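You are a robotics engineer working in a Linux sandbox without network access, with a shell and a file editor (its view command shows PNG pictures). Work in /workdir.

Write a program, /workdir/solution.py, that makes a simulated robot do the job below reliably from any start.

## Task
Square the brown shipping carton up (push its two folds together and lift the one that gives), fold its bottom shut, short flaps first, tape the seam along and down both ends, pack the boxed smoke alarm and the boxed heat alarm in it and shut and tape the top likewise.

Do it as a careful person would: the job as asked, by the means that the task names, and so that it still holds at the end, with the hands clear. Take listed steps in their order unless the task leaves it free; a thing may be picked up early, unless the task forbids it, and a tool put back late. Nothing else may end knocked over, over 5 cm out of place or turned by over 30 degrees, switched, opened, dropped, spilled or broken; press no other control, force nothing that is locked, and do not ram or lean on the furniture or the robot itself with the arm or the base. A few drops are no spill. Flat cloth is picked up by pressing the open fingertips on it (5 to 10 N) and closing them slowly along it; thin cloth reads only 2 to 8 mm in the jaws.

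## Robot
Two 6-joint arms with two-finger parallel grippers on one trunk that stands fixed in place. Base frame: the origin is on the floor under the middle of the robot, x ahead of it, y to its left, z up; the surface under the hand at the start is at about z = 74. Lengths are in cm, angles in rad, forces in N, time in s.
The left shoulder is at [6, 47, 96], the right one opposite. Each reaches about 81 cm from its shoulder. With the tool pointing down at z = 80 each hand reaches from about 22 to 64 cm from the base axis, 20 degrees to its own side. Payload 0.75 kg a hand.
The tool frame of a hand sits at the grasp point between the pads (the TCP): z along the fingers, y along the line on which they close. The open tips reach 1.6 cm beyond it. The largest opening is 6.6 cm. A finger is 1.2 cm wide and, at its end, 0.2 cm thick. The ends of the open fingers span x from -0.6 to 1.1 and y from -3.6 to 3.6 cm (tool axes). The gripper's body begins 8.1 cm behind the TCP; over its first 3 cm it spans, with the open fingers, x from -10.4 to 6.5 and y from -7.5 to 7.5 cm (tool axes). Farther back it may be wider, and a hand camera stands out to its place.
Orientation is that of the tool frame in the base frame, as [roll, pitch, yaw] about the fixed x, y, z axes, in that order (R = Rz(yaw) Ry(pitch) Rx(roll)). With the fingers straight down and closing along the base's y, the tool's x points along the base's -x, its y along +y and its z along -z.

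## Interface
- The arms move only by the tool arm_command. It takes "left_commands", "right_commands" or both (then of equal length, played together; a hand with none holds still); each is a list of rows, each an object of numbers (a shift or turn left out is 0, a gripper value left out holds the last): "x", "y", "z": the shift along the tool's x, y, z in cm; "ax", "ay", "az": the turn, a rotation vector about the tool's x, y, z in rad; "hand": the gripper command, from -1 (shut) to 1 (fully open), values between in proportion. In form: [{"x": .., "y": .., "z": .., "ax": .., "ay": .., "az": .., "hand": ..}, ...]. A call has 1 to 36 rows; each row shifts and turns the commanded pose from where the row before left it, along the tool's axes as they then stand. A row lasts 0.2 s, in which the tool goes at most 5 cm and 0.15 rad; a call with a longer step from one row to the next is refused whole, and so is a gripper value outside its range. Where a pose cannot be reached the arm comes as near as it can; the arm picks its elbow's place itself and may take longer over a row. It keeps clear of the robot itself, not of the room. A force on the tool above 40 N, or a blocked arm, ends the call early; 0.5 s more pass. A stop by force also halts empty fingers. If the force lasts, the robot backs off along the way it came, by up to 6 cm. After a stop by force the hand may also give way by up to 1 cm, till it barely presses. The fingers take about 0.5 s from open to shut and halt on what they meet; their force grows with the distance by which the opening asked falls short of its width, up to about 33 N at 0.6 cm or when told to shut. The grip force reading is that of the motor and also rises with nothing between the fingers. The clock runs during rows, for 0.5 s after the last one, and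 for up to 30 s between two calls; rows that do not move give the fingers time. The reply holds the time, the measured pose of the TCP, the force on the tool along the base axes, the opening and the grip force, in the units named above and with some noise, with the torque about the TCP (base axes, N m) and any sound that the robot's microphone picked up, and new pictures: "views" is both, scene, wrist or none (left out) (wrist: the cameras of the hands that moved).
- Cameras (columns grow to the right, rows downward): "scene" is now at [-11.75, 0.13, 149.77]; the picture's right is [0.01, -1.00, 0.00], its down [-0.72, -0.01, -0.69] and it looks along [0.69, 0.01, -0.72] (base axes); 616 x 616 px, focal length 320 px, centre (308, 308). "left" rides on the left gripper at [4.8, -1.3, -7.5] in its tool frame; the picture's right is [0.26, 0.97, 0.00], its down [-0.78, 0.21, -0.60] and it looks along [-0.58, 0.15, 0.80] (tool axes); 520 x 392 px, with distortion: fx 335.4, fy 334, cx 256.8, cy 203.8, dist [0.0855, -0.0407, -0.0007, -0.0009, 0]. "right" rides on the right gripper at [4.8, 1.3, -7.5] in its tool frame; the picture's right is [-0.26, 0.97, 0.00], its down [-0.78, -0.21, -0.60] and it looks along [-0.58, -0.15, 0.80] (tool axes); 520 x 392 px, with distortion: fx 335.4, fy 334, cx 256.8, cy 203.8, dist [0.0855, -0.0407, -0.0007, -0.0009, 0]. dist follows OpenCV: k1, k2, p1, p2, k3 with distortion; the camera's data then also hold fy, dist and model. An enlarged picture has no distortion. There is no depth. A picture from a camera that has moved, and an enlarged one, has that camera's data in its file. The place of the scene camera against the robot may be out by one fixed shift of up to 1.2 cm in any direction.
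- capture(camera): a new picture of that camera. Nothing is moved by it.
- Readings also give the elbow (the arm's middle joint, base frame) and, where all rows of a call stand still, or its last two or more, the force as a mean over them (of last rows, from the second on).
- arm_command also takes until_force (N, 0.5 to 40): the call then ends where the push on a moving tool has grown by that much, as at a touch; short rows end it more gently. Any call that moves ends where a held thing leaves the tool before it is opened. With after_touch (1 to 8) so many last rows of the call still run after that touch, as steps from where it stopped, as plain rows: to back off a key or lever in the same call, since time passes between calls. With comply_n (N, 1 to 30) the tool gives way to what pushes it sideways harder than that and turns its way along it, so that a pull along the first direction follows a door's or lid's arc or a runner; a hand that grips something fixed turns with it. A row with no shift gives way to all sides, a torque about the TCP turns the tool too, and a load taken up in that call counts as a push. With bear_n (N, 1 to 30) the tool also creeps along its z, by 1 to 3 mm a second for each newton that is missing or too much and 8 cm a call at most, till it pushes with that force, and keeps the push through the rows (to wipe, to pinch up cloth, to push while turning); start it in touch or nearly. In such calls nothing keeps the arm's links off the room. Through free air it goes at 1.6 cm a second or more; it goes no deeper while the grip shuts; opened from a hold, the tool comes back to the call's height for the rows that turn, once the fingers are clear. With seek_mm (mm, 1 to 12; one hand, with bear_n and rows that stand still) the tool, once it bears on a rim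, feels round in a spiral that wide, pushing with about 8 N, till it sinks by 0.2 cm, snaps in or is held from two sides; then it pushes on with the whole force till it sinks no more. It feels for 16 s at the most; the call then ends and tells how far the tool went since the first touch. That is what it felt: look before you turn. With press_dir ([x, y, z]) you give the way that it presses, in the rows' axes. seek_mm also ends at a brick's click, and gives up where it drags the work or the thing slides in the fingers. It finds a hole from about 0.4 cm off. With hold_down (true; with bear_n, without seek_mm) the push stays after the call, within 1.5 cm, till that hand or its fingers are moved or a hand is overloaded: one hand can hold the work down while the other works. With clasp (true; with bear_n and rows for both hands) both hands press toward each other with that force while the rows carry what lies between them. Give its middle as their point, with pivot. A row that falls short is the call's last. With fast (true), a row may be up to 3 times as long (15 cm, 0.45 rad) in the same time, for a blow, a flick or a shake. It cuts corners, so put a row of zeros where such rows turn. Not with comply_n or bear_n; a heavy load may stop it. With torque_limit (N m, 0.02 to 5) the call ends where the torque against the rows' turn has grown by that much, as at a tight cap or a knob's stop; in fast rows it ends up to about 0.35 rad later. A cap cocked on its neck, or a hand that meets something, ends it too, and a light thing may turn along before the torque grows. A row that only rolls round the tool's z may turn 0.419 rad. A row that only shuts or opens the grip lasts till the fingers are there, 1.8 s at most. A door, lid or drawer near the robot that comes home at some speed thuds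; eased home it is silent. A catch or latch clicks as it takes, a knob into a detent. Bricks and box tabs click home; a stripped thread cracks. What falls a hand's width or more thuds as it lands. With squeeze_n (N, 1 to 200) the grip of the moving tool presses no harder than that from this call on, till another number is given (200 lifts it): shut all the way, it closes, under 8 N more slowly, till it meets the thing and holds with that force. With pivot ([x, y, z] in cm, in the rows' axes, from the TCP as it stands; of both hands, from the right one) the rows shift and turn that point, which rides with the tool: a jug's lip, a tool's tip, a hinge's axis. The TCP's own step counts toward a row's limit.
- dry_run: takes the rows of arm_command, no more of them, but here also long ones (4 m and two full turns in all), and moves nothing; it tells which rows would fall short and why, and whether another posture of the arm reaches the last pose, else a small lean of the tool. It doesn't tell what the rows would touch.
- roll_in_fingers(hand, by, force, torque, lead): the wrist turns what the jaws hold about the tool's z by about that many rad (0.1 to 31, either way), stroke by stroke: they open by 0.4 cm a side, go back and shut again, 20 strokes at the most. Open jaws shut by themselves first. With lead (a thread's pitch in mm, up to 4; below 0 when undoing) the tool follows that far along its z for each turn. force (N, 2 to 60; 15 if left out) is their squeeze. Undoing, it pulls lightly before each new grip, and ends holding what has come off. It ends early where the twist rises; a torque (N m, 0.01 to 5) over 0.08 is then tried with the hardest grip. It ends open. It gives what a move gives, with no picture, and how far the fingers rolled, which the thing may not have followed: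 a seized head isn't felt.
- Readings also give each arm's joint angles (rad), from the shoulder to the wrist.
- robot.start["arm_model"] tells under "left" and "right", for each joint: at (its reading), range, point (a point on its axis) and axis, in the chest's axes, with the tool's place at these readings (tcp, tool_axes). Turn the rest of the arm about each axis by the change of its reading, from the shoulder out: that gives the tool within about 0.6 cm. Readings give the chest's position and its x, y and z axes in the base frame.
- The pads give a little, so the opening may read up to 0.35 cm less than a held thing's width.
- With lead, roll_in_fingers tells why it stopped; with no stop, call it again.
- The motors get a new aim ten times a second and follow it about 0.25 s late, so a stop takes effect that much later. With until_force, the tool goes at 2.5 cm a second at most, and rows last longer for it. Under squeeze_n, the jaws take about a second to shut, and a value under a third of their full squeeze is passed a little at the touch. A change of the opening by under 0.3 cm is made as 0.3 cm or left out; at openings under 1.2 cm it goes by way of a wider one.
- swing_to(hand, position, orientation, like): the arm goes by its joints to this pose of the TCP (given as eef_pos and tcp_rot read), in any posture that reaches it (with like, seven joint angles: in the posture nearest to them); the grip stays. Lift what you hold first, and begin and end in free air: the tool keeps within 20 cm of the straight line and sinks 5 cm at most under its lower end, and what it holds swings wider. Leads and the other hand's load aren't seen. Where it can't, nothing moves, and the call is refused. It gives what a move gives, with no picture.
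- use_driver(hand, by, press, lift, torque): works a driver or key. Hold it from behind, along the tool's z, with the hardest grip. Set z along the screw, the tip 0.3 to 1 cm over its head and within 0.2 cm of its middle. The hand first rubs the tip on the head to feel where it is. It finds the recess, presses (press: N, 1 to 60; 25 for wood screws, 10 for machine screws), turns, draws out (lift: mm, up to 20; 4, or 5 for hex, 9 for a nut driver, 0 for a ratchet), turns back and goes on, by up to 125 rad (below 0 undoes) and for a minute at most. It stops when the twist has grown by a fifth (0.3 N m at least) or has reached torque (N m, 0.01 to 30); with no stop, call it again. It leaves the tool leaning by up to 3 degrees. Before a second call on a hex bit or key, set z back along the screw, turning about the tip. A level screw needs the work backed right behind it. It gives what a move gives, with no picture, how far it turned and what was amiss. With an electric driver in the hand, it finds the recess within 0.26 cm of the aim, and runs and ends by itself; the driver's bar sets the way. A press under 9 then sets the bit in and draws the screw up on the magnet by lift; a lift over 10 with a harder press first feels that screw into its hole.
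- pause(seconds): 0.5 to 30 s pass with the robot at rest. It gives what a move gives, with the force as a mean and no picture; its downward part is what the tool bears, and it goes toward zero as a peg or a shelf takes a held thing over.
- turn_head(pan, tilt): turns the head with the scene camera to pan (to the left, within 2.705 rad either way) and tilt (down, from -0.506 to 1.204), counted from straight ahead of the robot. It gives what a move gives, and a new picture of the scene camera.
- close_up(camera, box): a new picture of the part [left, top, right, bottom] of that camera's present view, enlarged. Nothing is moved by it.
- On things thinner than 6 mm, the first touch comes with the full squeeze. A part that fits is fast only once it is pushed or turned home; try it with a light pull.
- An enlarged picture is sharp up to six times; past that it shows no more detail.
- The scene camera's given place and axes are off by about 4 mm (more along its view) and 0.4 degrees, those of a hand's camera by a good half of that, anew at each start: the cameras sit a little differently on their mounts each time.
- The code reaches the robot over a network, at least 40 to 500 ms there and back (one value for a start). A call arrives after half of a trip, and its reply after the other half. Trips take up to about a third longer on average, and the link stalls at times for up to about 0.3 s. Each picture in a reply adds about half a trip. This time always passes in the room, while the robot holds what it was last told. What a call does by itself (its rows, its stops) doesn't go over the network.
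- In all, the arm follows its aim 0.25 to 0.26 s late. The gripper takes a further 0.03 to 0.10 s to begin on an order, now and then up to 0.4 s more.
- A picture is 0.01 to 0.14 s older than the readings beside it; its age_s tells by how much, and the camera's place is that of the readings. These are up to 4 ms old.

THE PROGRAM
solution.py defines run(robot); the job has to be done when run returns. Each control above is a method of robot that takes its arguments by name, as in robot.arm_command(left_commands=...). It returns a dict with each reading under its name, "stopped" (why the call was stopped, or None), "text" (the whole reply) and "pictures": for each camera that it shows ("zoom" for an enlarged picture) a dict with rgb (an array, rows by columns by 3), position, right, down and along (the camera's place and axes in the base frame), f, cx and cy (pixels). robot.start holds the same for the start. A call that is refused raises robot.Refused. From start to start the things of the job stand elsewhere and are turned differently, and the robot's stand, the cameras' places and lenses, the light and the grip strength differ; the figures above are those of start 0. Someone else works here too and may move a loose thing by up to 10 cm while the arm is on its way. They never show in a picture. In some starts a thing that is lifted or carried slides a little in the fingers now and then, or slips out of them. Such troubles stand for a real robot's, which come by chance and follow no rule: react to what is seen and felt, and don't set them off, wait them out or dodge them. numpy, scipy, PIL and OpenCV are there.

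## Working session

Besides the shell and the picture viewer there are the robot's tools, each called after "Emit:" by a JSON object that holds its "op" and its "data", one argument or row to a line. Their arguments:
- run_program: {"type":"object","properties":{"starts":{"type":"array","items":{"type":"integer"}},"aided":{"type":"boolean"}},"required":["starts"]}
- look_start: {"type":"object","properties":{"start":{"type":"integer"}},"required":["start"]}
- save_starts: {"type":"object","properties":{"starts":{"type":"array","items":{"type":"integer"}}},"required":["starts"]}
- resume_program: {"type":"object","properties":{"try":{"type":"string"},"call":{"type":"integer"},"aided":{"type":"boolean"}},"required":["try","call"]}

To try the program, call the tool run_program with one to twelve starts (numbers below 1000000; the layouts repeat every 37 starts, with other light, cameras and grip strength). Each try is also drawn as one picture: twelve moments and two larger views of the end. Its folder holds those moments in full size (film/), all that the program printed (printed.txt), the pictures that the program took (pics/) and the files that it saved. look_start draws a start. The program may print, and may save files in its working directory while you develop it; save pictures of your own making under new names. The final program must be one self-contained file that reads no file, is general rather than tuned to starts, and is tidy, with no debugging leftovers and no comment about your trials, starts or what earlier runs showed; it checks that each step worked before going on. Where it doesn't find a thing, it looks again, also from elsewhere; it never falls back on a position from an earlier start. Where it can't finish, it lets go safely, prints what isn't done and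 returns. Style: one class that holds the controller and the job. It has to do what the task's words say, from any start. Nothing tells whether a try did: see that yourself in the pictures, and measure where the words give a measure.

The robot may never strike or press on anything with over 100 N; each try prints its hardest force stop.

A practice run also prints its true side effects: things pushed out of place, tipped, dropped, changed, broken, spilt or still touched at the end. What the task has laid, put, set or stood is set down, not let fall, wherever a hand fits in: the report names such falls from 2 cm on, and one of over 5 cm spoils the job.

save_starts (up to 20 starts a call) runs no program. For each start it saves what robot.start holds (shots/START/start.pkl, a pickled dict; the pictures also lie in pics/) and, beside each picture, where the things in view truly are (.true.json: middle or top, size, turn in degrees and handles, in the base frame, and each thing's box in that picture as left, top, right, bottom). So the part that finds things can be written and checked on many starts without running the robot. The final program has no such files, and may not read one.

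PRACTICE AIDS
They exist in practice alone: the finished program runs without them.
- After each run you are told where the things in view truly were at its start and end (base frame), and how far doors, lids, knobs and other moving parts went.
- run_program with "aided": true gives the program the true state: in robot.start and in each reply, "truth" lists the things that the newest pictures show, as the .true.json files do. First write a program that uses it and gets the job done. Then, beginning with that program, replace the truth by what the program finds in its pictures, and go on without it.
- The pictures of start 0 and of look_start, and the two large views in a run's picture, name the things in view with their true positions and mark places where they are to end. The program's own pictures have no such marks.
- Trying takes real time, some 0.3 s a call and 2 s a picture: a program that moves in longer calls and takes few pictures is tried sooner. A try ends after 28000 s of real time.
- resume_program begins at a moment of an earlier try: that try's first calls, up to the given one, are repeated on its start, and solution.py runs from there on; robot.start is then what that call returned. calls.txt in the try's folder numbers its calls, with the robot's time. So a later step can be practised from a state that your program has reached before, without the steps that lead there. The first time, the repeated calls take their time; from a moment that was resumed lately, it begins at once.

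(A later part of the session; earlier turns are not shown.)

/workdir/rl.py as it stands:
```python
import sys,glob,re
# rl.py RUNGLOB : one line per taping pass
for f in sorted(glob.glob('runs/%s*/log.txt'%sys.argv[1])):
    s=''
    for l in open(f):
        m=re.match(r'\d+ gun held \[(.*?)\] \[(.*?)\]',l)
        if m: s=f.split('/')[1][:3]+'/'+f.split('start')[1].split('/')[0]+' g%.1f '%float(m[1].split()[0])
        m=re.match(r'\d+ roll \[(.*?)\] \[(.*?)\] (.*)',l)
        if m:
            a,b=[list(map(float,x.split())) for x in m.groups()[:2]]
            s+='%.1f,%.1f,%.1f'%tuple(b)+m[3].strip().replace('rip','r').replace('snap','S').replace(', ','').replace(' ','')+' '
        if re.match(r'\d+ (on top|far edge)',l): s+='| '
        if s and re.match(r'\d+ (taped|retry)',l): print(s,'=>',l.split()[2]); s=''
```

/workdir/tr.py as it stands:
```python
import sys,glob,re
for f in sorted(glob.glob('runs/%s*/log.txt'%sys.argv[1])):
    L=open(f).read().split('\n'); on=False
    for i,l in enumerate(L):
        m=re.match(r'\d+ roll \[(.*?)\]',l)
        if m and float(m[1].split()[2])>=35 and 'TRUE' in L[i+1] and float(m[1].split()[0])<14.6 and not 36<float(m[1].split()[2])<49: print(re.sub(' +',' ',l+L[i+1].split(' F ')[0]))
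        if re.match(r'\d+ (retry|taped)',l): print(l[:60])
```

Emit:
{"op": "run_program", "data": {
  "starts": [105,106,107,112,113,114],
  "aided": true
}}

```text
start 105: the program ran to its end; ended at 1009 s after 469 calls; force stops 0; side effects: none; picture: runs/145_start105/film.png
truly, at the start (base frame, cm): brown shipping carton middle [39.0, -5.5, 74.2], turned -90.0 degrees; boxed smoke alarm middle [32.1, 23.0, 79.2], turned -50.0 degrees; brown shipping carton inside top [33.3, -5.5, 82.8], turned -90.0 degrees; boxed heat alarm middle [49.2, 20.3, 79.2], turned 155.0 degrees; brown shipping carton back wall middle [39.0, -22.5, 75.2], turned to 178.0 degrees (shut 90.0, open 0.0); brown shipping carton back bottom flap middle [28.4, -22.5, 75.2], turned to 0.0 degrees (shut 90.0, open 0.0); brown shipping carton front bottom flap middle [28.4, -5.5, 74.2], turned to 0.0 degrees (shut 90.0, open 0.0); brown shipping carton left wall middle [39.0, -2.0, 74.9], turned to 2.0 degrees (shut 90.0, open 0.0); brown shipping carton left bottom flap middle [28.8, -2.0, 74.9], turned to 0.0 degrees (shut 90.0, open 0.0); brown shipping carton back top flap middle [49.6, -22.5, 75.2], turned to 0.0 degrees (shut 90.0, open 0.0); brown shipping carton front top flap middle [49.6, -5.5, 74.2], turned to 0.0 degrees (shut 90.0, open 0.0); brown shipping carton left top flap middle [49.2, -2.0, 74.9], turned to 0.0 degrees (shut 90.0, open 0.0)
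truly, at the end (base frame, cm): brown shipping carton middle [43.6, -7.5, 80.5], turned -40.0 degrees; boxed smoke alarm middle [42.2, -17.5, 79.9], turned -34.0 degrees; boxed heat alarm middle [33.5, -10.1, 79.9], turned 143.0 degrees; brown shipping carton back top flap middle [35.5, -17.7, 86.8], turned to 89.8 degrees (shut 90.0, open 0.0); brown shipping carton right top flap middle [44.1, -19.3, 86.4], turned to 89.7 degrees (shut 90.0, open 0.0); brown shipping carton back wall middle [32.7, -21.0, 80.5], turned to 91.1 degrees (shut 90.0, open 0.0); red tape gun middle [42.8, -48.3, 76.9], turned 7.0 degrees; brown shipping carton front top flap middle [40.8, -10.8, 86.8], turned to 90.0 degrees (shut 90.0, open 0.0); brown shipping carton right wall middle [47.5, -22.1, 80.5], turned to 88.9 degrees (shut 90.0, open 0.0); brown shipping carton left top flap middle [32.2, -9.1, 86.4], turned to 89.7 degrees (shut 90.0, open 0.0)
truly, parts that move: brown shipping carton back wall turns from 90 (shut) to 0 (open) degrees: 178 at the start, 46.1 to 178 on the way, 91.1 at the end; brown shipping carton back bottom flap turns from 90 (shut) to 0 (open) degrees: 0 at the start, -1.7 to 90.2 on the way, 90 at the end; brown shipping carton front bottom flap turns from 90 (shut) to 0 (open) degrees: 0 at the start, -5.4 to 90.3 on the way, 90 at the end; brown shipping carton left wall turns from 90 (shut) to 0 (open) degrees: 2 at the start, 2 to 133.9 on the way, 88.9 at the end; brown shipping carton left bottom flap turns from 90 (shut) to 0 (open) degrees: 0 at the start, 0 to 96.9 on the way, 89.7 at the end; brown shipping carton back top flap turns from 90 (shut) to 0 (open) degrees: 0 at the start, -7.9 to 90.1 on the way, 89.8 at the end; brown shipping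 carton front top flap turns from 90 (shut) to 0 (open) degrees: 0 at the start, -6.1 to 90 on the way, 90 at the end; brown shipping carton left top flap turns from 90 (shut) to 0 (open) degrees: 0 at the start, 0 to 96.7 on the way, 89.7 at the end
469 end  | (38.2 -14.2 80.5|50) wall - B - - - 90 T 90 90 90 90

start 106: the program ran to its end; ended at 891 s after 484 calls; force stops 0; side effects: none; picture: runs/145_start106/film.png
truly, at the start (base frame, cm): boxed smoke alarm middle [32.1, 10.6, 79.2], turned -107.0 degrees; brown shipping carton inside top [33.0, -14.2, 82.8], turned -93.0 degrees; boxed heat alarm middle [51.2, 16.9, 79.2], turned 48.0 degrees; brown shipping carton left bottom flap middle [28.6, -10.5, 74.9], turned to 0.0 degrees (shut 90.0, open 0.0); brown shipping carton front bottom flap middle [28.0, -13.9, 74.2], turned to 0.0 degrees (shut 90.0, open 0.0); brown shipping carton left wall middle [38.8, -11.0, 74.9], turned to 2.0 degrees (shut 90.0, open 0.0); brown shipping carton back bottom flap middle [27.2, -30.9, 75.2], turned to 0.0 degrees (shut 90.0, open 0.0); brown shipping carton back wall middle [37.8, -31.4, 75.2], turned to 178.0 degrees (shut 90.0, open 0.0); brown shipping carton left top flap middle [49.1, -11.5, 74.9], turned to 0.0 degrees (shut 90.0, open 0.0); brown shipping carton front top flap middle [49.3, -15.0, 74.2], turned to 0.0 degrees (shut 90.0, open 0.0); brown shipping carton back top flap middle [48.4, -32.0, 75.2], turned to 0.0 degrees (shut 90.0, open 0.0)
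truly, at the end (base frame, cm): brown shipping carton middle [43.6, -7.6, 80.5], turned -40.0 degrees; brown shipping carton back top flap middle [35.2, -17.6, 86.8], turned to 89.7 degrees (shut 90.0, open 0.0); brown shipping carton right top flap middle [44.0, -19.3, 86.4], turned to 89.9 degrees (shut 90.0, open 0.0); brown shipping carton back wall middle [32.5, -20.9, 80.5], turned to 90.3 degrees (shut 90.0, open 0.0); brown shipping carton front top flap middle [40.8, -10.9, 86.8], turned to 90.1 degrees (shut 90.0, open 0.0); brown shipping carton right wall middle [47.3, -22.1, 80.5], turned to 89.7 degrees (shut 90.0, open 0.0); brown shipping carton left top flap middle [32.0, -9.2, 86.4], turned to 89.9 degrees (shut 90.0, open 0.0); red tape gun middle [43.4, -54.0, 76.9], turned 2.0 degrees
truly, parts that move: brown shipping carton left bottom flap turns from 90 (shut) to 0 (open) degrees: 0 at the start, 0 to 104.2 on the way, 89.7 at the end; brown shipping carton front bottom flap turns from 90 (shut) to 0 (open) degrees: 0 at the start, -3.1 to 90.3 on the way, 90 at the end; brown shipping carton left wall turns from 90 (shut) to 0 (open) degrees: 2 at the start, 2 to 135 on the way, 89.7 at the end; brown shipping carton back bottom flap turns from 90 (shut) to 0 (open) degrees: 0 at the start, -5.6 to 90.3 on the way, 90 at the end; brown shipping carton back wall turns from 90 (shut) to 0 (open) degrees: 178 at the start, 45 to 178 on the way, 90.3 at the end; brown shipping carton left top flap turns from 90 (shut) to 0 (open) degrees: 0 at the start, 0 to 97.9 on the way, 89.9 at the end; brown shipping carton front top flap turns from 90 (shut) to 0 (open) degrees: 0 at the start, -10 to 90.3 on the way, 90.1 at the end; brown shipping carton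 back top flap turns from 90 (shut) to 0 (open) degrees: 0 at the start, -5.7 to 90.3 on the way, 89.7 at the end
484 end  | (38.0 -14.2 80.5|50) wall - B - - - 90 T 90 90 90 90

start 107: the program ran to its end; ended at 897 s after 488 calls; force stops 0; side effects: none; picture: runs/145_start107/film.png
truly, at the start (base frame, cm): brown shipping carton middle [39.0, -10.5, 74.2], turned -90.0 degrees; boxed smoke alarm middle [56.2, 16.9, 79.2], turned 121.0 degrees; brown shipping carton inside top [33.3, -10.5, 82.8], turned -90.0 degrees; boxed heat alarm middle [31.6, 8.6, 79.2], turned -69.0 degrees; brown shipping carton left bottom flap middle [28.8, -7.0, 74.9], turned to 0.0 degrees (shut 90.0, open 0.0); brown shipping carton front bottom flap middle [28.4, -10.5, 74.2], turned to 0.0 degrees (shut 90.0, open 0.0); brown shipping carton left wall middle [39.0, -7.0, 74.9], turned to 2.0 degrees (shut 90.0, open 0.0); brown shipping carton back bottom flap middle [28.4, -27.5, 75.2], turned to 0.0 degrees (shut 90.0, open 0.0); brown shipping carton back wall middle [39.0, -27.5, 75.2], turned to 178.0 degrees (shut 90.0, open 0.0); brown shipping carton left top flap middle [49.2, -7.0, 74.9], turned to 0.0 degrees (shut 90.0, open 0.0); brown shipping carton front top flap middle [49.6, -10.5, 74.2], turned to 0.0 degrees (shut 90.0, open 0.0); brown shipping carton back top flap middle [49.6, -27.5, 75.2], turned to 0.0 degrees (shut 90.0, open 0.0)
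truly, at the end (base frame, cm): brown shipping carton middle [42.7, -7.9, 80.5], turned -40.0 degrees; brown shipping carton back top flap middle [34.3, -17.9, 86.9], turned to 88.5 degrees (shut 90.0, open 0.0); brown shipping carton right top flap middle [43.1, -19.6, 86.4], turned to 89.6 degrees (shut 90.0, open 0.0); brown shipping carton back wall middle [31.6, -21.2, 80.5], turned to 90.2 degrees (shut 90.0, open 0.0); brown shipping carton front top flap middle [39.9, -11.2, 86.9], turned to 88.3 degrees (shut 90.0, open 0.0); brown shipping carton right wall middle [46.4, -22.4, 80.5], turned to 89.8 degrees (shut 90.0, open 0.0); brown shipping carton left top flap middle [31.1, -9.5, 86.4], turned to 89.6 degrees (shut 90.0, open 0.0); red tape gun middle [43.3, -53.9, 76.9], turned 1.0 degrees
truly, parts that move: brown shipping carton left bottom flap turns from 90 (shut) to 0 (open) degrees: 0 at the start, 0 to 99.6 on the way, 89.7 at the end; brown shipping carton front bottom flap turns from 90 (shut) to 0 (open) degrees: 0 at the start, -4.2 to 90.2 on the way, 90 at the end; brown shipping carton left wall turns from 90 (shut) to 0 (open) degrees: 2 at the start, 2 to 135 on the way, 89.8 at the end; brown shipping carton back bottom flap turns from 90 (shut) to 0 (open) degrees: 0 at the start, -6.3 to 90 on the way, 90 at the end; brown shipping carton back wall turns from 90 (shut) to 0 (open) degrees: 178 at the start, 45 to 178 on the way, 90.2 at the end; brown shipping carton left top flap turns from 90 (shut) to 0 (open) degrees: 0 at the start, 0 to 97.8 on the way, 89.6 at the end; brown shipping carton front top flap turns from 90 (shut) to 0 (open) degrees: 0 at the start, -11 to 89.3 on the way, 88.3 at the end; brown shipping carton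 back top flap turns from 90 (shut) to 0 (open) degrees: 0 at the start, -9.2 to 90.3 on the way, 88.5 at the end
488 end  | (37.2 -14.6 80.5|50) wall - B - - - 90 T 90 - 88 88

start 112: the program ran to its end; ended at 928 s after 468 calls; force stops 0; side effects: none; picture: runs/145_start112/film.png
truly, at the start (base frame, cm): brown shipping carton middle [47.3, -5.0, 74.2], turned -95.0 degrees; boxed smoke alarm middle [50.3, 18.6, 79.2], turned -113.0 degrees; brown shipping carton inside top [41.6, -4.5, 82.8], turned -95.0 degrees; boxed heat alarm middle [39.4, 30.4, 79.2], turned -177.0 degrees; brown shipping carton left bottom flap middle [37.4, -0.6, 74.9], turned to 0.0 degrees (shut 90.0, open 0.0); brown shipping carton front bottom flap middle [36.7, -4.1, 74.2], turned to 0.0 degrees (shut 90.0, open 0.0); brown shipping carton back bottom flap middle [35.2, -21.0, 75.2], turned to 0.0 degrees (shut 90.0, open 0.0); brown shipping carton left wall middle [47.6, -1.5, 74.9], turned to 2.0 degrees (shut 90.0, open 0.0); brown shipping carton back wall middle [45.8, -21.9, 75.2], turned to 178.0 degrees (shut 90.0, open 0.0); brown shipping carton left top flap middle [57.8, -2.4, 74.9], turned to 0.0 degrees (shut 90.0, open 0.0); brown shipping carton front top flap middle [57.9, -6.0, 74.2], turned to 0.0 degrees (shut 90.0, open 0.0)
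truly, at the end (base frame, cm): brown shipping carton middle [43.1, -8.3, 80.5], turned -43.0 degrees; boxed smoke alarm middle [33.1, -10.5, 79.9], turned 138.0 degrees; boxed heat alarm middle [41.5, -18.1, 79.9], turned 139.0 degrees; brown shipping carton back top flap middle [34.2, -17.9, 86.8], turned to 90.1 degrees (shut 90.0, open 0.0); brown shipping carton right top flap middle [43.0, -20.0, 86.4], turned to 90.0 degrees (shut 90.0, open 0.0); brown shipping carton back wall middle [31.3, -21.0, 80.5], turned to 90.2 degrees (shut 90.0, open 0.0); brown shipping carton right wall middle [46.1, -23.0, 80.5], turned to 89.8 degrees (shut 90.0, open 0.0); brown shipping carton front top flap middle [40.2, -11.5, 86.8], turned to 90.3 degrees (shut 90.0, open 0.0); brown shipping carton left top flap middle [31.4, -9.3, 86.4], turned to 90.0 degrees (shut 90.0, open 0.0); red tape gun middle [48.0, -42.7, 76.9], turned 11.0 degrees
truly, parts that move: brown shipping carton left bottom flap turns from 90 (shut) to 0 (open) degrees: 0 at the start, 0 to 105.5 on the way, 89.7 at the end; brown shipping carton front bottom flap turns from 90 (shut) to 0 (open) degrees: 0 at the start, -3.5 to 90.3 on the way, 90 at the end; brown shipping carton back bottom flap turns from 90 (shut) to 0 (open) degrees: 0 at the start, -3 to 90.3 on the way, 90 at the end; brown shipping carton left wall turns from 90 (shut) to 0 (open) degrees: 2 at the start, 2 to 135 on the way, 89.8 at the end; brown shipping carton back wall turns from 90 (shut) to 0 (open) degrees: 178 at the start, 45 to 178 on the way, 90.2 at the end; brown shipping carton left top flap turns from 90 (shut) to 0 (open) degrees: 0 at the start, 0 to 98 on the way, 90 at the end; brown shipping carton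 front top flap turns from 90 (shut) to 0 (open) degrees: 0 at the start, -7 to 90.3 on the way, 90.3 at the end; brown shipping carton back top flap turns from 90 (shut) to 0 (open) degrees: 0 at the start, -7.6 to 90.3 on the way, 90.1 at the end
468 end  | (37.2 -14.7 80.5|47) wall - B - - - 90 T 90 90 90 90

start 113: the program ran to its end; ended at 962 s after 483 calls; force stops 0; side effects: none; picture: runs/145_start113/film.png
truly, at the start (base frame, cm): brown shipping carton middle [41.0, -12.8, 74.2], turned -94.0 degrees; boxed smoke alarm middle [37.1, 12.1, 79.2], turned 104.0 degrees; brown shipping carton inside top [35.3, -12.4, 82.8], turned -94.0 degrees; boxed heat alarm middle [48.4, 7.0, 79.2], turned 112.0 degrees; brown shipping carton left bottom flap middle [31.0, -8.6, 74.9], turned to 0.0 degrees (shut 90.0, open 0.0); brown shipping carton front bottom flap middle [30.4, -12.1, 74.2], turned to 0.0 degrees (shut 90.0, open 0.0); brown shipping carton left wall middle [41.2, -9.3, 74.9], turned to 2.0 degrees (shut 90.0, open 0.0); brown shipping carton back bottom flap middle [29.1, -29.0, 75.2], turned to 0.0 degrees (shut 90.0, open 0.0); brown shipping carton back wall middle [39.7, -29.8, 75.2], turned to 178.0 degrees (shut 90.0, open 0.0); brown shipping carton left top flap middle [51.5, -10.1, 74.9], turned to 0.0 degrees (shut 90.0, open 0.0); brown shipping carton front top flap middle [51.6, -13.6, 74.2], turned to 0.0 degrees (shut 90.0, open 0.0); brown shipping carton back top flap middle [50.3, -30.6, 75.2], turned to 0.0 degrees (shut 90.0, open 0.0)
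truly, at the end (base frame, cm): brown shipping carton middle [43.4, -7.8, 80.5], turned -40.0 degrees; boxed smoke alarm middle [41.8, -18.0, 79.9], turned 134.0 degrees; brown shipping carton inside top [37.8, -14.5, 74.8], turned -40.0 degrees; boxed heat alarm middle [33.7, -10.9, 79.9], turned 135.0 degrees; brown shipping carton back top flap middle [35.0, -17.9, 86.8], turned to 90.0 degrees (shut 90.0, open 0.0); brown shipping carton right top flap middle [43.9, -19.6, 86.4], turned to 89.7 degrees (shut 90.0, open 0.0); brown shipping carton back wall middle [32.3, -21.2, 80.5], turned to 90.2 degrees (shut 90.0, open 0.0); brown shipping carton front top flap middle [40.6, -11.2, 86.8], turned to 90.0 degrees (shut 90.0, open 0.0); brown shipping carton left top flap middle [31.8, -9.5, 86.4], turned to 89.7 degrees (shut 90.0, open 0.0); brown shipping carton right wall middle [47.2, -22.3, 80.5], turned to 89.8 degrees (shut 90.0, open 0.0)
truly, parts that move: brown shipping carton left bottom flap turns from 90 (shut) to 0 (open) degrees: 0 at the start, 0 to 99.8 on the way, 89.7 at the end; brown shipping carton front bottom flap turns from 90 (shut) to 0 (open) degrees: 0 at the start, -4 to 90.3 on the way, 90 at the end; brown shipping carton left wall turns from 90 (shut) to 0 (open) degrees: 2 at the start, 2 to 134.8 on the way, 89.8 at the end; brown shipping carton back bottom flap turns from 90 (shut) to 0 (open) degrees: 0 at the start, -7.7 to 90.3 on the way, 90 at the end; brown shipping carton back wall turns from 90 (shut) to 0 (open) degrees: 178 at the start, 45.2 to 178 on the way, 90.2 at the end; brown shipping carton left top flap turns from 90 (shut) to 0 (open) degrees: 0 at the start, 0 to 97.9 on the way, 89.7 at the end; brown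 shipping carton front top flap turns from 90 (shut) to 0 (open) degrees: 0 at the start, -10.5 to 90.1 on the way, 90 at the end; brown shipping carton back top flap turns from 90 (shut) to 0 (open) degrees: 0 at the start, -7 to 90.3 on the way, 90 at the end
483 end  | (37.8 -14.5 80.5|50) wall - B - - - 90 T 90 90 90 90

start 114: the program ran to its end; ended at 886 s after 472 calls; force stops 0; side effects: none; picture: runs/145_start114/film.png
truly, at the start (base frame, cm): brown shipping carton middle [39.5, -11.6, 74.2], turned -80.0 degrees; boxed smoke alarm middle [28.8, 9.6, 79.2], turned -124.0 degrees; brown shipping carton inside top [33.9, -12.7, 82.8], turned -80.0 degrees; boxed heat alarm middle [42.1, 13.9, 79.2], turned -58.0 degrees; brown shipping carton left wall middle [38.9, -8.2, 74.9], turned to 2.0 degrees (shut 90.0, open 0.0); brown shipping carton left bottom flap middle [28.8, -10.0, 74.9], turned to 0.0 degrees (shut 90.0, open 0.0); brown shipping carton left top flap middle [49.0, -6.3, 74.9], turned to 0.0 degrees (shut 90.0, open 0.0); brown shipping carton front bottom flap middle [29.1, -13.6, 74.2], turned to 0.0 degrees (shut 90.0, open 0.0); brown shipping carton front top flap middle [50.0, -9.7, 74.2], turned to 0.0 degrees (shut 90.0, open 0.0); brown shipping carton back bottom flap middle [32.2, -30.3, 75.2], turned to 0.0 degrees (shut 90.0, open 0.0); brown shipping carton back wall middle [42.6, -28.3, 75.2], turned to 178.0 degrees (shut 90.0, open 0.0); carton leaflet middle [69.8, -7.0, 87.3], turned -77.0 degrees; brown shipping carton back top flap middle [53.1, -26.4, 75.2], turned to 0.0 degrees (shut 90.0, open 0.0)
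truly, at the end (base frame, cm): brown shipping carton middle [43.7, -8.4, 80.5], turned -44.0 degrees; boxed smoke alarm middle [41.8, -18.9, 79.9], turned 135.0 degrees; boxed heat alarm middle [33.7, -11.1, 79.9], turned -45.0 degrees; brown shipping carton back top flap middle [34.7, -17.9, 86.8], turned to 90.1 degrees (shut 90.0, open 0.0); brown shipping carton right top flap middle [43.4, -20.1, 86.4], turned to 90.0 degrees (shut 90.0, open 0.0); brown shipping carton back wall middle [31.8, -21.0, 80.5], turned to 90.2 degrees (shut 90.0, open 0.0); brown shipping carton right wall middle [46.5, -23.1, 80.5], turned to 89.8 degrees (shut 90.0, open 0.0); brown shipping carton front top flap middle [40.7, -11.5, 86.8], turned to 90.2 degrees (shut 90.0, open 0.0); brown shipping carton left top flap middle [32.0, -9.3, 86.4], turned to 90.0 degrees (shut 90.0, open 0.0); red tape gun middle [43.3, -53.8, 76.9], turned 4.0 degrees
truly, parts that move: brown shipping carton left wall turns from 90 (shut) to 0 (open) degrees: 2 at the start, 2 to 135 on the way, 89.8 at the end; brown shipping carton left bottom flap turns from 90 (shut) to 0 (open) degrees: 0 at the start, 0 to 102.6 on the way, 89.7 at the end; brown shipping carton left top flap turns from 90 (shut) to 0 (open) degrees: 0 at the start, 0 to 97.9 on the way, 90 at the end; brown shipping carton front bottom flap turns from 90 (shut) to 0 (open) degrees: 0 at the start, -2.4 to 90.3 on the way, 90 at the end; brown shipping carton front top flap turns from 90 (shut) to 0 (open) degrees: 0 at the start, -8 to 90.3 on the way, 90.2 at the end; brown shipping carton back bottom flap turns from 90 (shut) to 0 (open) degrees: 0 at the start, -4.1 to 90.3 on the way, 90 at the end; brown shipping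 carton back wall turns from 90 (shut) to 0 (open) degrees: 178 at the start, 45 to 178 on the way, 90.2 at the end; brown shipping carton back top flap turns from 90 (shut) to 0 (open) degrees: 0 at the start, -7 to 90.3 on the way, 90.1 at the end
472 end  | (37.8 -14.7 80.5|46) wall - B - - - 90 T 90 90 90 90
```

```bash
cd /workdir; python3 rl.py 145 | sed -E 's/ g.*\|(.*\|)/ \1/'; python3 tr.py 145 | cut -c1-100
```

```text
145/105  0.3,0.1,-0.0rrrr 0.3,-0.0,0.0r -0.0,0.9,-1.4 | 0.4,-0.1,0.6r 0.6,-0.2,1.0r 0.7,0.0,0.8 0.6,0.1,0.6 0.5,0.1,0.6S 0.2,-0.5,0.5  => 0.65
145/105  0.2,0.9,-0.1rrrrr 0.2,0.7,-0.2 -0.1,1.2,-1.5 | 0.3,0.2,0.3r 0.5,-0.1,0.6r 0.4,0.0,0.5 0.4,0.2,0.3 0.5,0.2,0.4 0.5,0.5,0.4S 0.4,0.3,0.2  => 0.53
145/106  0.0,-0.8,0.6rrrrr -0.0,-0.5,0.1r -0.0,-0.6,0.2 0.0,-0.7,0.2 -0.2,0.8,-1.0 -0.1,0.7,-1.6 | 0.1,-0.5,0.1r 0.2,0.0,0.1r 0.1,-0.2,0.2 0.1,-0.2,0.1S 0.0,-0.3,-0.0  => 0.51
145/106  -0.1,-0.9,0.4rrrrr -0.2,-0.9,0.0 -0.2,-0.8,0.1r -0.2,-0.8,0.1 -0.2,-0.6,-0.0 -0.5,0.3,-1.6 | -0.0,-0.1,-0.3r 0.1,-0.0,0.1r -0.1,-0.1,0.1 -0.1,-0.1,0.0S -0.1,-0.6,0.1  => 0.50
145/107  0.6,-0.7,0.8rrrrr 0.2,-0.1,0.2r 0.4,-0.2,0.4 0.4,-0.2,0.4 0.2,1.1,-1.0 0.2,0.7,-1.1 | 0.5,-0.4,0.4r 0.5,-0.2,0.8r 0.7,-0.2,0.6 0.7,-0.2,0.3S 0.4,-0.1,0.1  => 0.59
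145/107  0.8,-0.3,1.0rrrrrr 0.5,0.0,0.3r 0.6,-0.2,0.4 0.6,0.1,0.3 0.3,0.7,-1.0 0.3,0.8,-1.0 | 0.7,-0.0,0.6r 0.8,-0.0,0.8r 0.9,-0.2,0.9 1.0,-0.2,0.7S 0.4,-0.1,0.5  => 0.50
145/112  0.1,-0.5,-0.0rrrrr 0.1,-0.5,-0.2r 0.0,-0.5,-0.3 -0.2,1.1,-1.7 | 0.2,-0.3,-0.3r 0.3,-0.1,-0.1r 0.1,-0.1,-0.4 0.1,-0.1,-0.4 0.2,0.0,-0.4S 0.2,-0.2,-0.3  => 0.52
145/112  0.5,-0.1,0.1rrrr 0.7,-0.2,-0.1r 0.2,1.2,-1.9 | 0.7,-0.1,-0.3r 0.7,-0.1,-0.2r 0.8,-0.1,-0.4 0.7,-0.1,-0.2 0.8,0.0,-0.1S 0.7,0.0,-0.1  => 0.55
145/113  0.4,-1.0,0.8rrrr 0.2,-0.5,0.3rr 0.3,-0.7,0.4 0.4,-0.7,0.4 0.4,-0.2,0.2 0.2,0.6,-1.6 | 0.4,-0.5,-0.0r 0.6,-0.2,0.2r 0.5,-0.3,0.3 0.6,-0.2,0.1S 0.4,-0.3,0.0  => 0.59
145/113  0.6,-1.2,1.0rrrr 0.4,-0.8,0.3rr 0.3,-0.8,0.4 0.4,-0.8,0.4 0.5,-0.8,0.4 0.1,0.3,-1.4 | 0.8,-0.2,0.1r 0.7,-0.2,0.6r 0.6,-0.3,0.6SrSrSr 0.4,-0.5,0.3S  => 0.59
145/114  0.3,-0.3,0.6rrrrr 0.2,-0.0,0.2r 0.1,1.0,-1.1 | 0.4,0.5,0.2r 0.6,0.0,0.7r 0.6,-0.2,0.8 0.7,-0.2,0.6 0.7,-0.1,0.5S 0.3,-0.2,-0.0  => 0.50
145/114  0.9,0.2,0.7rrrrr 0.6,1.3,-0.5 0.4,1.2,-1.0 0.5,1.2,-0.9 | 1.0,-0.2,0.9r 1.3,0.0,1.0r 1.4,-0.2,1.1 1.3,-0.2,0.9 1.4,-0.1,0.8S 0.7,0.0,0.8  => 0.42
227 roll [13.1 -2.2 65. ] [ 0.39 -0.12 0.59] rip ((-8, 0),) TRUE 13.39 -1.07 tilt 64 x 0.5 | read [-
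229 roll [13. -5.1 65. ] [ 0.57 -0.18 1.04] rip ((-8, 0),) TRUE 13.45 -3.66 tilt 64 x 0.9 | read [-0
256 taped 0.65  
438 roll [13. -1.9 65. ] [0.32 0.25 0.35] rip ((-8, 0),) TRUE 13.48 -0.95 tilt 63 x 0.6 | read [-0.2
440 roll [13.3 -5. 65. ] [ 0.5 -0.05 0.56] rip ((-8, 0),) TRUE 13.44 -3.73 tilt 65 x 0.8 | read [-0.
466 taped 0.53  
242 roll [13.3 -1.2 65. ] [ 0.12 -0.49 0.07] rip ((-8, 0),) TRUE 13.32 -2.36 tilt 58 x -0.3 | read [
244 roll [12.8 -4.3 65. ] [0.25 0.01 0.14] rip ((-8, 0),) TRUE 13.37 -5.45 tilt 58 x -0.4 | read [-0
268 taped 0.51  
455 roll [12.5 -1.2 65. ] [-0.01 -0.15 -0.26] rip ((-8, 0),) TRUE 13.46 -2.65 tilt 57 x -0.5 | read 
457 roll [12.4 -4.4 65. ] [ 0.05 -0.02 0.1 ] rip ((-8, 0),) TRUE 13.37 -5.54 tilt 58 x -0.2 | read [
481 taped 0.50  
240 roll [13. -2.1 65. ] [ 0.45 -0.44 0.43] rip ((-8, 0),) TRUE 13.62 -2.95 tilt 59 x -0.0 | read [ 
242 roll [12.6 -4.7 65. ] [ 0.54 -0.21 0.82] rip ((-8, 0),) TRUE 13.57 -5.27 tilt 59 x 0.3 | read [ 
267 taped 0.59  
457 roll [12.7 -1.8 65. ] [ 0.72 -0.03 0.59] rip ((-8, 0),) TRUE 13.38 -2.32 tilt 59 x -0.2 | read [
459 roll [12.7 -4.4 65. ] [ 0.77 -0.01 0.84] rip ((-8, 0),) TRUE 13.43 -4.65 tilt 59 x -0.0 | read [
485 taped 0.50  
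229 roll [13.4 -1.3 65. ] [ 0.25 -0.33 -0.3 ] rip ((-8, 0),) TRUE 13.42 -2.03 tilt 61 x 0.2 | read [
231 roll [13.1 -4.5 65. ] [ 0.28 -0.08 -0.1 ] rip ((-8, 0),) TRUE 13.40 -5.03 tilt 61 x -0.1 | read 
256 taped 0.52  
437 roll [12.5 -0.9 65. ] [ 0.66 -0.06 -0.26] rip ((-8, 0),) TRUE 13.40 -1.31 tilt 61 x 0.6 | read [
439 roll [12.5 -4.3 65. ] [ 0.68 -0.07 -0.17] rip ((-8, 0),) TRUE 13.37 -4.79 tilt 61 x 0.7 | read [
465 taped 0.55  
243 roll [13. -1.2 65. ] [ 0.44 -0.45 -0.01] rip ((-8, 0),) TRUE 13.64 -3.10 tilt 55 x -0.3 | read [
245 roll [12.6 -4.3 65. ] [ 0.57 -0.19 0.17] rip ((-8, 0),) TRUE 13.65 -6.17 tilt 56 x -0.0 | read [
271 taped 0.59  
454 roll [12.1 -1.3 65. ] [ 0.75 -0.2 0.12] rip ((-8, 0),) TRUE 13.56 -3.17 tilt 54 x -0.1 | read [ 
456 roll [11.9 -4.2 65. ] [ 0.72 -0.18 0.61] rip ((-8, 0),) TRUE 13.56 -5.73 tilt 55 x -0.1 | read [
480 taped 0.59  
227 roll [11.9 -1.9 65. ] [0.4 0.5 0.18] rip ((-8, 0),) TRUE 13.42 -2.76 tilt 58 x -0.1 | read [ 0.7
229 roll [12.4 -4.5 65. ] [0.57 0.01 0.74] rip ((-8, 0),) TRUE 13.57 -5.05 tilt 59 x 0.2 | read [ 0.
255 taped 0.50  
441 roll [12.5 -2. 65. ] [ 1.03 -0.25 0.92] rip ((-8, 0),) TRUE 13.49 -2.13 tilt 59 x 0.2 | read [ 1
443 roll [12.2 -4.5 65. ] [1.33 0.01 1.02] rip ((-8, 0),) TRUE 13.49 -4.63 tilt 59 x 0.4 | read [ 1.
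469 taped 0.42  
```

```bash
cd /workdir && ls && grep -n "def roll_down" -A70 src/e_job.py
```

```text
__pycache__
build.py
cart.py
col.py
col2.py
dopt.py
e1.py
e10.py
e11.py
e12.py
e13.py
e14.py
e15.py
e16.py
e17.py
e18.py
e19.py
e2.py
e20.py
e21.py
e22.py
e23.py
e24.py
e25.py
e26.py
e27.py
e28.py
e29.py
e3.py
e4.py
e5.py
e6.py
e7.py
e8.py
e9.py
e9b.py
ed.py
fake.py
final_129.py
fitk.py
geo.py
grid.py
hv.py
k1.py
k10.py
k11.py
k12.py
k13.py
k14.py
k2.py
k3.py
k4.py
k5.py
k6.py
k7.py
k8.py
k9.py
lg.py
lib.py
lint.py
m.png
m2.png
maps.py
mk.sh
mont.py
o0.txt
o1.txt
p1.py
p2.py
pics
rl.py
rl2.py
runs
shots
side.py
sl.py
solution.py
src
st.py
st2.py
start0
t1.py
t2.py
t3.py
t4.py
t5.py
tab.py
tips.pkl
tr.py
v10.py
v11.py
v12.py
v13.py
v14.py
v15.py
v16.py
v17.py
v18.py
v19.py
v2.py
v20.py
v21.py
v22.py
v23.py
v24.py
v25.py
v26.py
v3.py
v4.py
v5.py
v6.py
v7.py
v8.py
v9.py
vc.py
vc2.py
vs.py
vt.py
x.py
x1.py
x10.py
x2.py
x3.py
x4.py
x5.py
x6.py
x7.py
x8.py
x9.py
x_clasp.py
x_topple.py
xpic.py
706:    def roll_down(self, top, wall, lag):
707-        """Rolls down the far wall, and tilts the gun back until its blade cuts.
708-
709-        The roller is drawn clear of the edge before it presses, or it would climb back over it.
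710-        """
711-        press, first = (-8, 0), top - 3.25 - 1.7 * lag
712-        wall += self.roll((wall + 0.5, first + 2.2, 58, (0, -8)), (wall, first + 0.9, 62, (-4, -3)),
713-                          (wall, first, 65, press))[0]
714-        if "snap" in self.heard:
715-            raise Trouble("the tape broke")
716-        self.heard.clear()
717-        for low in top - ROLLER - 1.5 * BOARD + TAIL - 0.8 * lag - vec(0, 0.8, 1.6):
718-            miss = self.roll((wall, low, 65, press))
719-            if "rip" in self.heard:
720-                break
721-        else:
722-            raise Trouble("the tape did not stick to the far end wall")
723-        wall, low = vec(wall, low) + miss * vec(1, -1)
724-        self.heard.clear()
725-        for tilt in (56, *range(48, 20, -4)):
726-            self.roll((wall, low, tilt, (-5, 0)), limit=4)
727-            if "snap" in self.heard:
728-                break
729-        self.roll((wall + 1, low, tilt), (wall + 3, low, tilt), (wall + 3, 6, 30), speed=1.5)
730-
731-    def lay_tape(self):
732-        self.measure_gun()
733-        middle, top = self.roll_up()
734-        top += self.roll((middle - 3, top, -5, (1, -8)))[1]
735-        self.note("on top")
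736-        self.hold_from_side()
737-        top += self.roll((middle + 5, top, 17, (1, -8)), (middle + 9, top, 35, (1, -8)))[1]
738-        self.roll_down(top, *self.roll_over(middle + END, top))
739-
740-    def hold_shut(self):
741-        """Presses both long flaps down with the open left fingertips, near the end of the seam."""
742-        def aim(height, push=0.0):
743-            return Aim.touching(self.carton.at(0, 7.5, 0.6 + height), self.carton.rot @ leaning("left", 35),
744-                                LOWER_CORNER, OPEN, -push * UP)
745-
746-        self.travel(left=aim(12))
747-        self.move(left=aim(7.5))
748-        self.confirm("carton")
749-        self.move(1.2, left=[aim(5), aim(2.5, 5), aim(0, 9), aim(0, 12)])
750-        self.note("held shut", self.carton.local(self.tool_point("left", LOWER_CORNER)))
751-
752-    def tape(self, end):
753-        if end not in self.taped:
754-            self.slide(TAPING, end)
755-            self.hold_shut()
756-            gun = self.ready_gun()
757-            self.find_carton(end)
758-            self.take_gun(gun)
759-            self.lay_tape()
760-            self.taped.add(end)
761-            self.lift(5, "left")
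762-            self.go_home("left")
763-            self.move(right=self.rolling(0, 8, 30))
764-            self.return_gun()
765-        if not self.shows_tape(end):
766-            self.taped.remove(end)
767-            raise Trouble("the tape has a gap")
768-        self.tidy_gun()
769-
770-    def tidy_gun(self):
771-        """Makes sure that the gun lies as it did at first."""
772-        for tries_left in (2, 1, 0):
773-            gun = self.ready_gun()
774-            if gun.distance(self.gun_home) < 3.5 and abs(wrap(gun.yaw - self.gun_home.yaw)) < 22:
775-                return
776-            if tries_left:
```

```bash
cd /workdir && ls -d */ | head -30; ls runs 2>/dev/null | tail -20; wc -l src/*.py; cat build.py
```

```text
__pycache__/
pics/
runs/
shots/
src/
start0/
139_start110
139_start111
139_start43
139_start90
140_start105
141_start105
142_start109
143_start105
144_start105
144_start106
144_start107
144_start112
144_start113
144_start114
145_start105
145_start106
145_start107
145_start112
145_start113
145_start114
  221 src/a_head.py
   40 src/b_things.py
  204 src/b_vision.py
  292 src/c_motion.py
  155 src/d_see.py
  827 src/e_job.py
  122 src/z_dev.py
 1861 total
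import sys,glob,re
# build.py final | build.py [first last] [cp=run:call] [truth=0] [notes=a,b] [x=file]
parts=''.join(open(f).read() for f in sorted(glob.glob('src/[a-f]_*.py')))
a=sys.argv[1:]
if a==['final']:
    parts=re.sub(r'\n *self\.(note|checkpoint)\(.*','',parts)
    open('solution.py','w').write(parts.rstrip()+'\n'); sys.exit()
o=dict(x.split('=') for x in a if '=' in x); n=[int(x) for x in a if '=' not in x]
cfg=''
if n: cfg+='FIRST,LAST=%d,%d\n'%tuple(n)
if 'cp' in o:
    r,c=o['cp'].split(':'); f=glob.glob('runs/%s*/cp_%03d_*'%(r,int(c)))[0]; print(f); cfg+='STATE=%r\n'%open(f).read()
if 'loud' in o: cfg+='LOUD=True\n'
if 'notes' in o: cfg+='NOTES=%r\n'%[x for x in o['notes'].split(',') if x]
open('solution.py','w').write(parts+open('src/z_dev.py').read().replace('#CONFIG',cfg)+(open(o['x']).read() if 'x' in o else ''))
```

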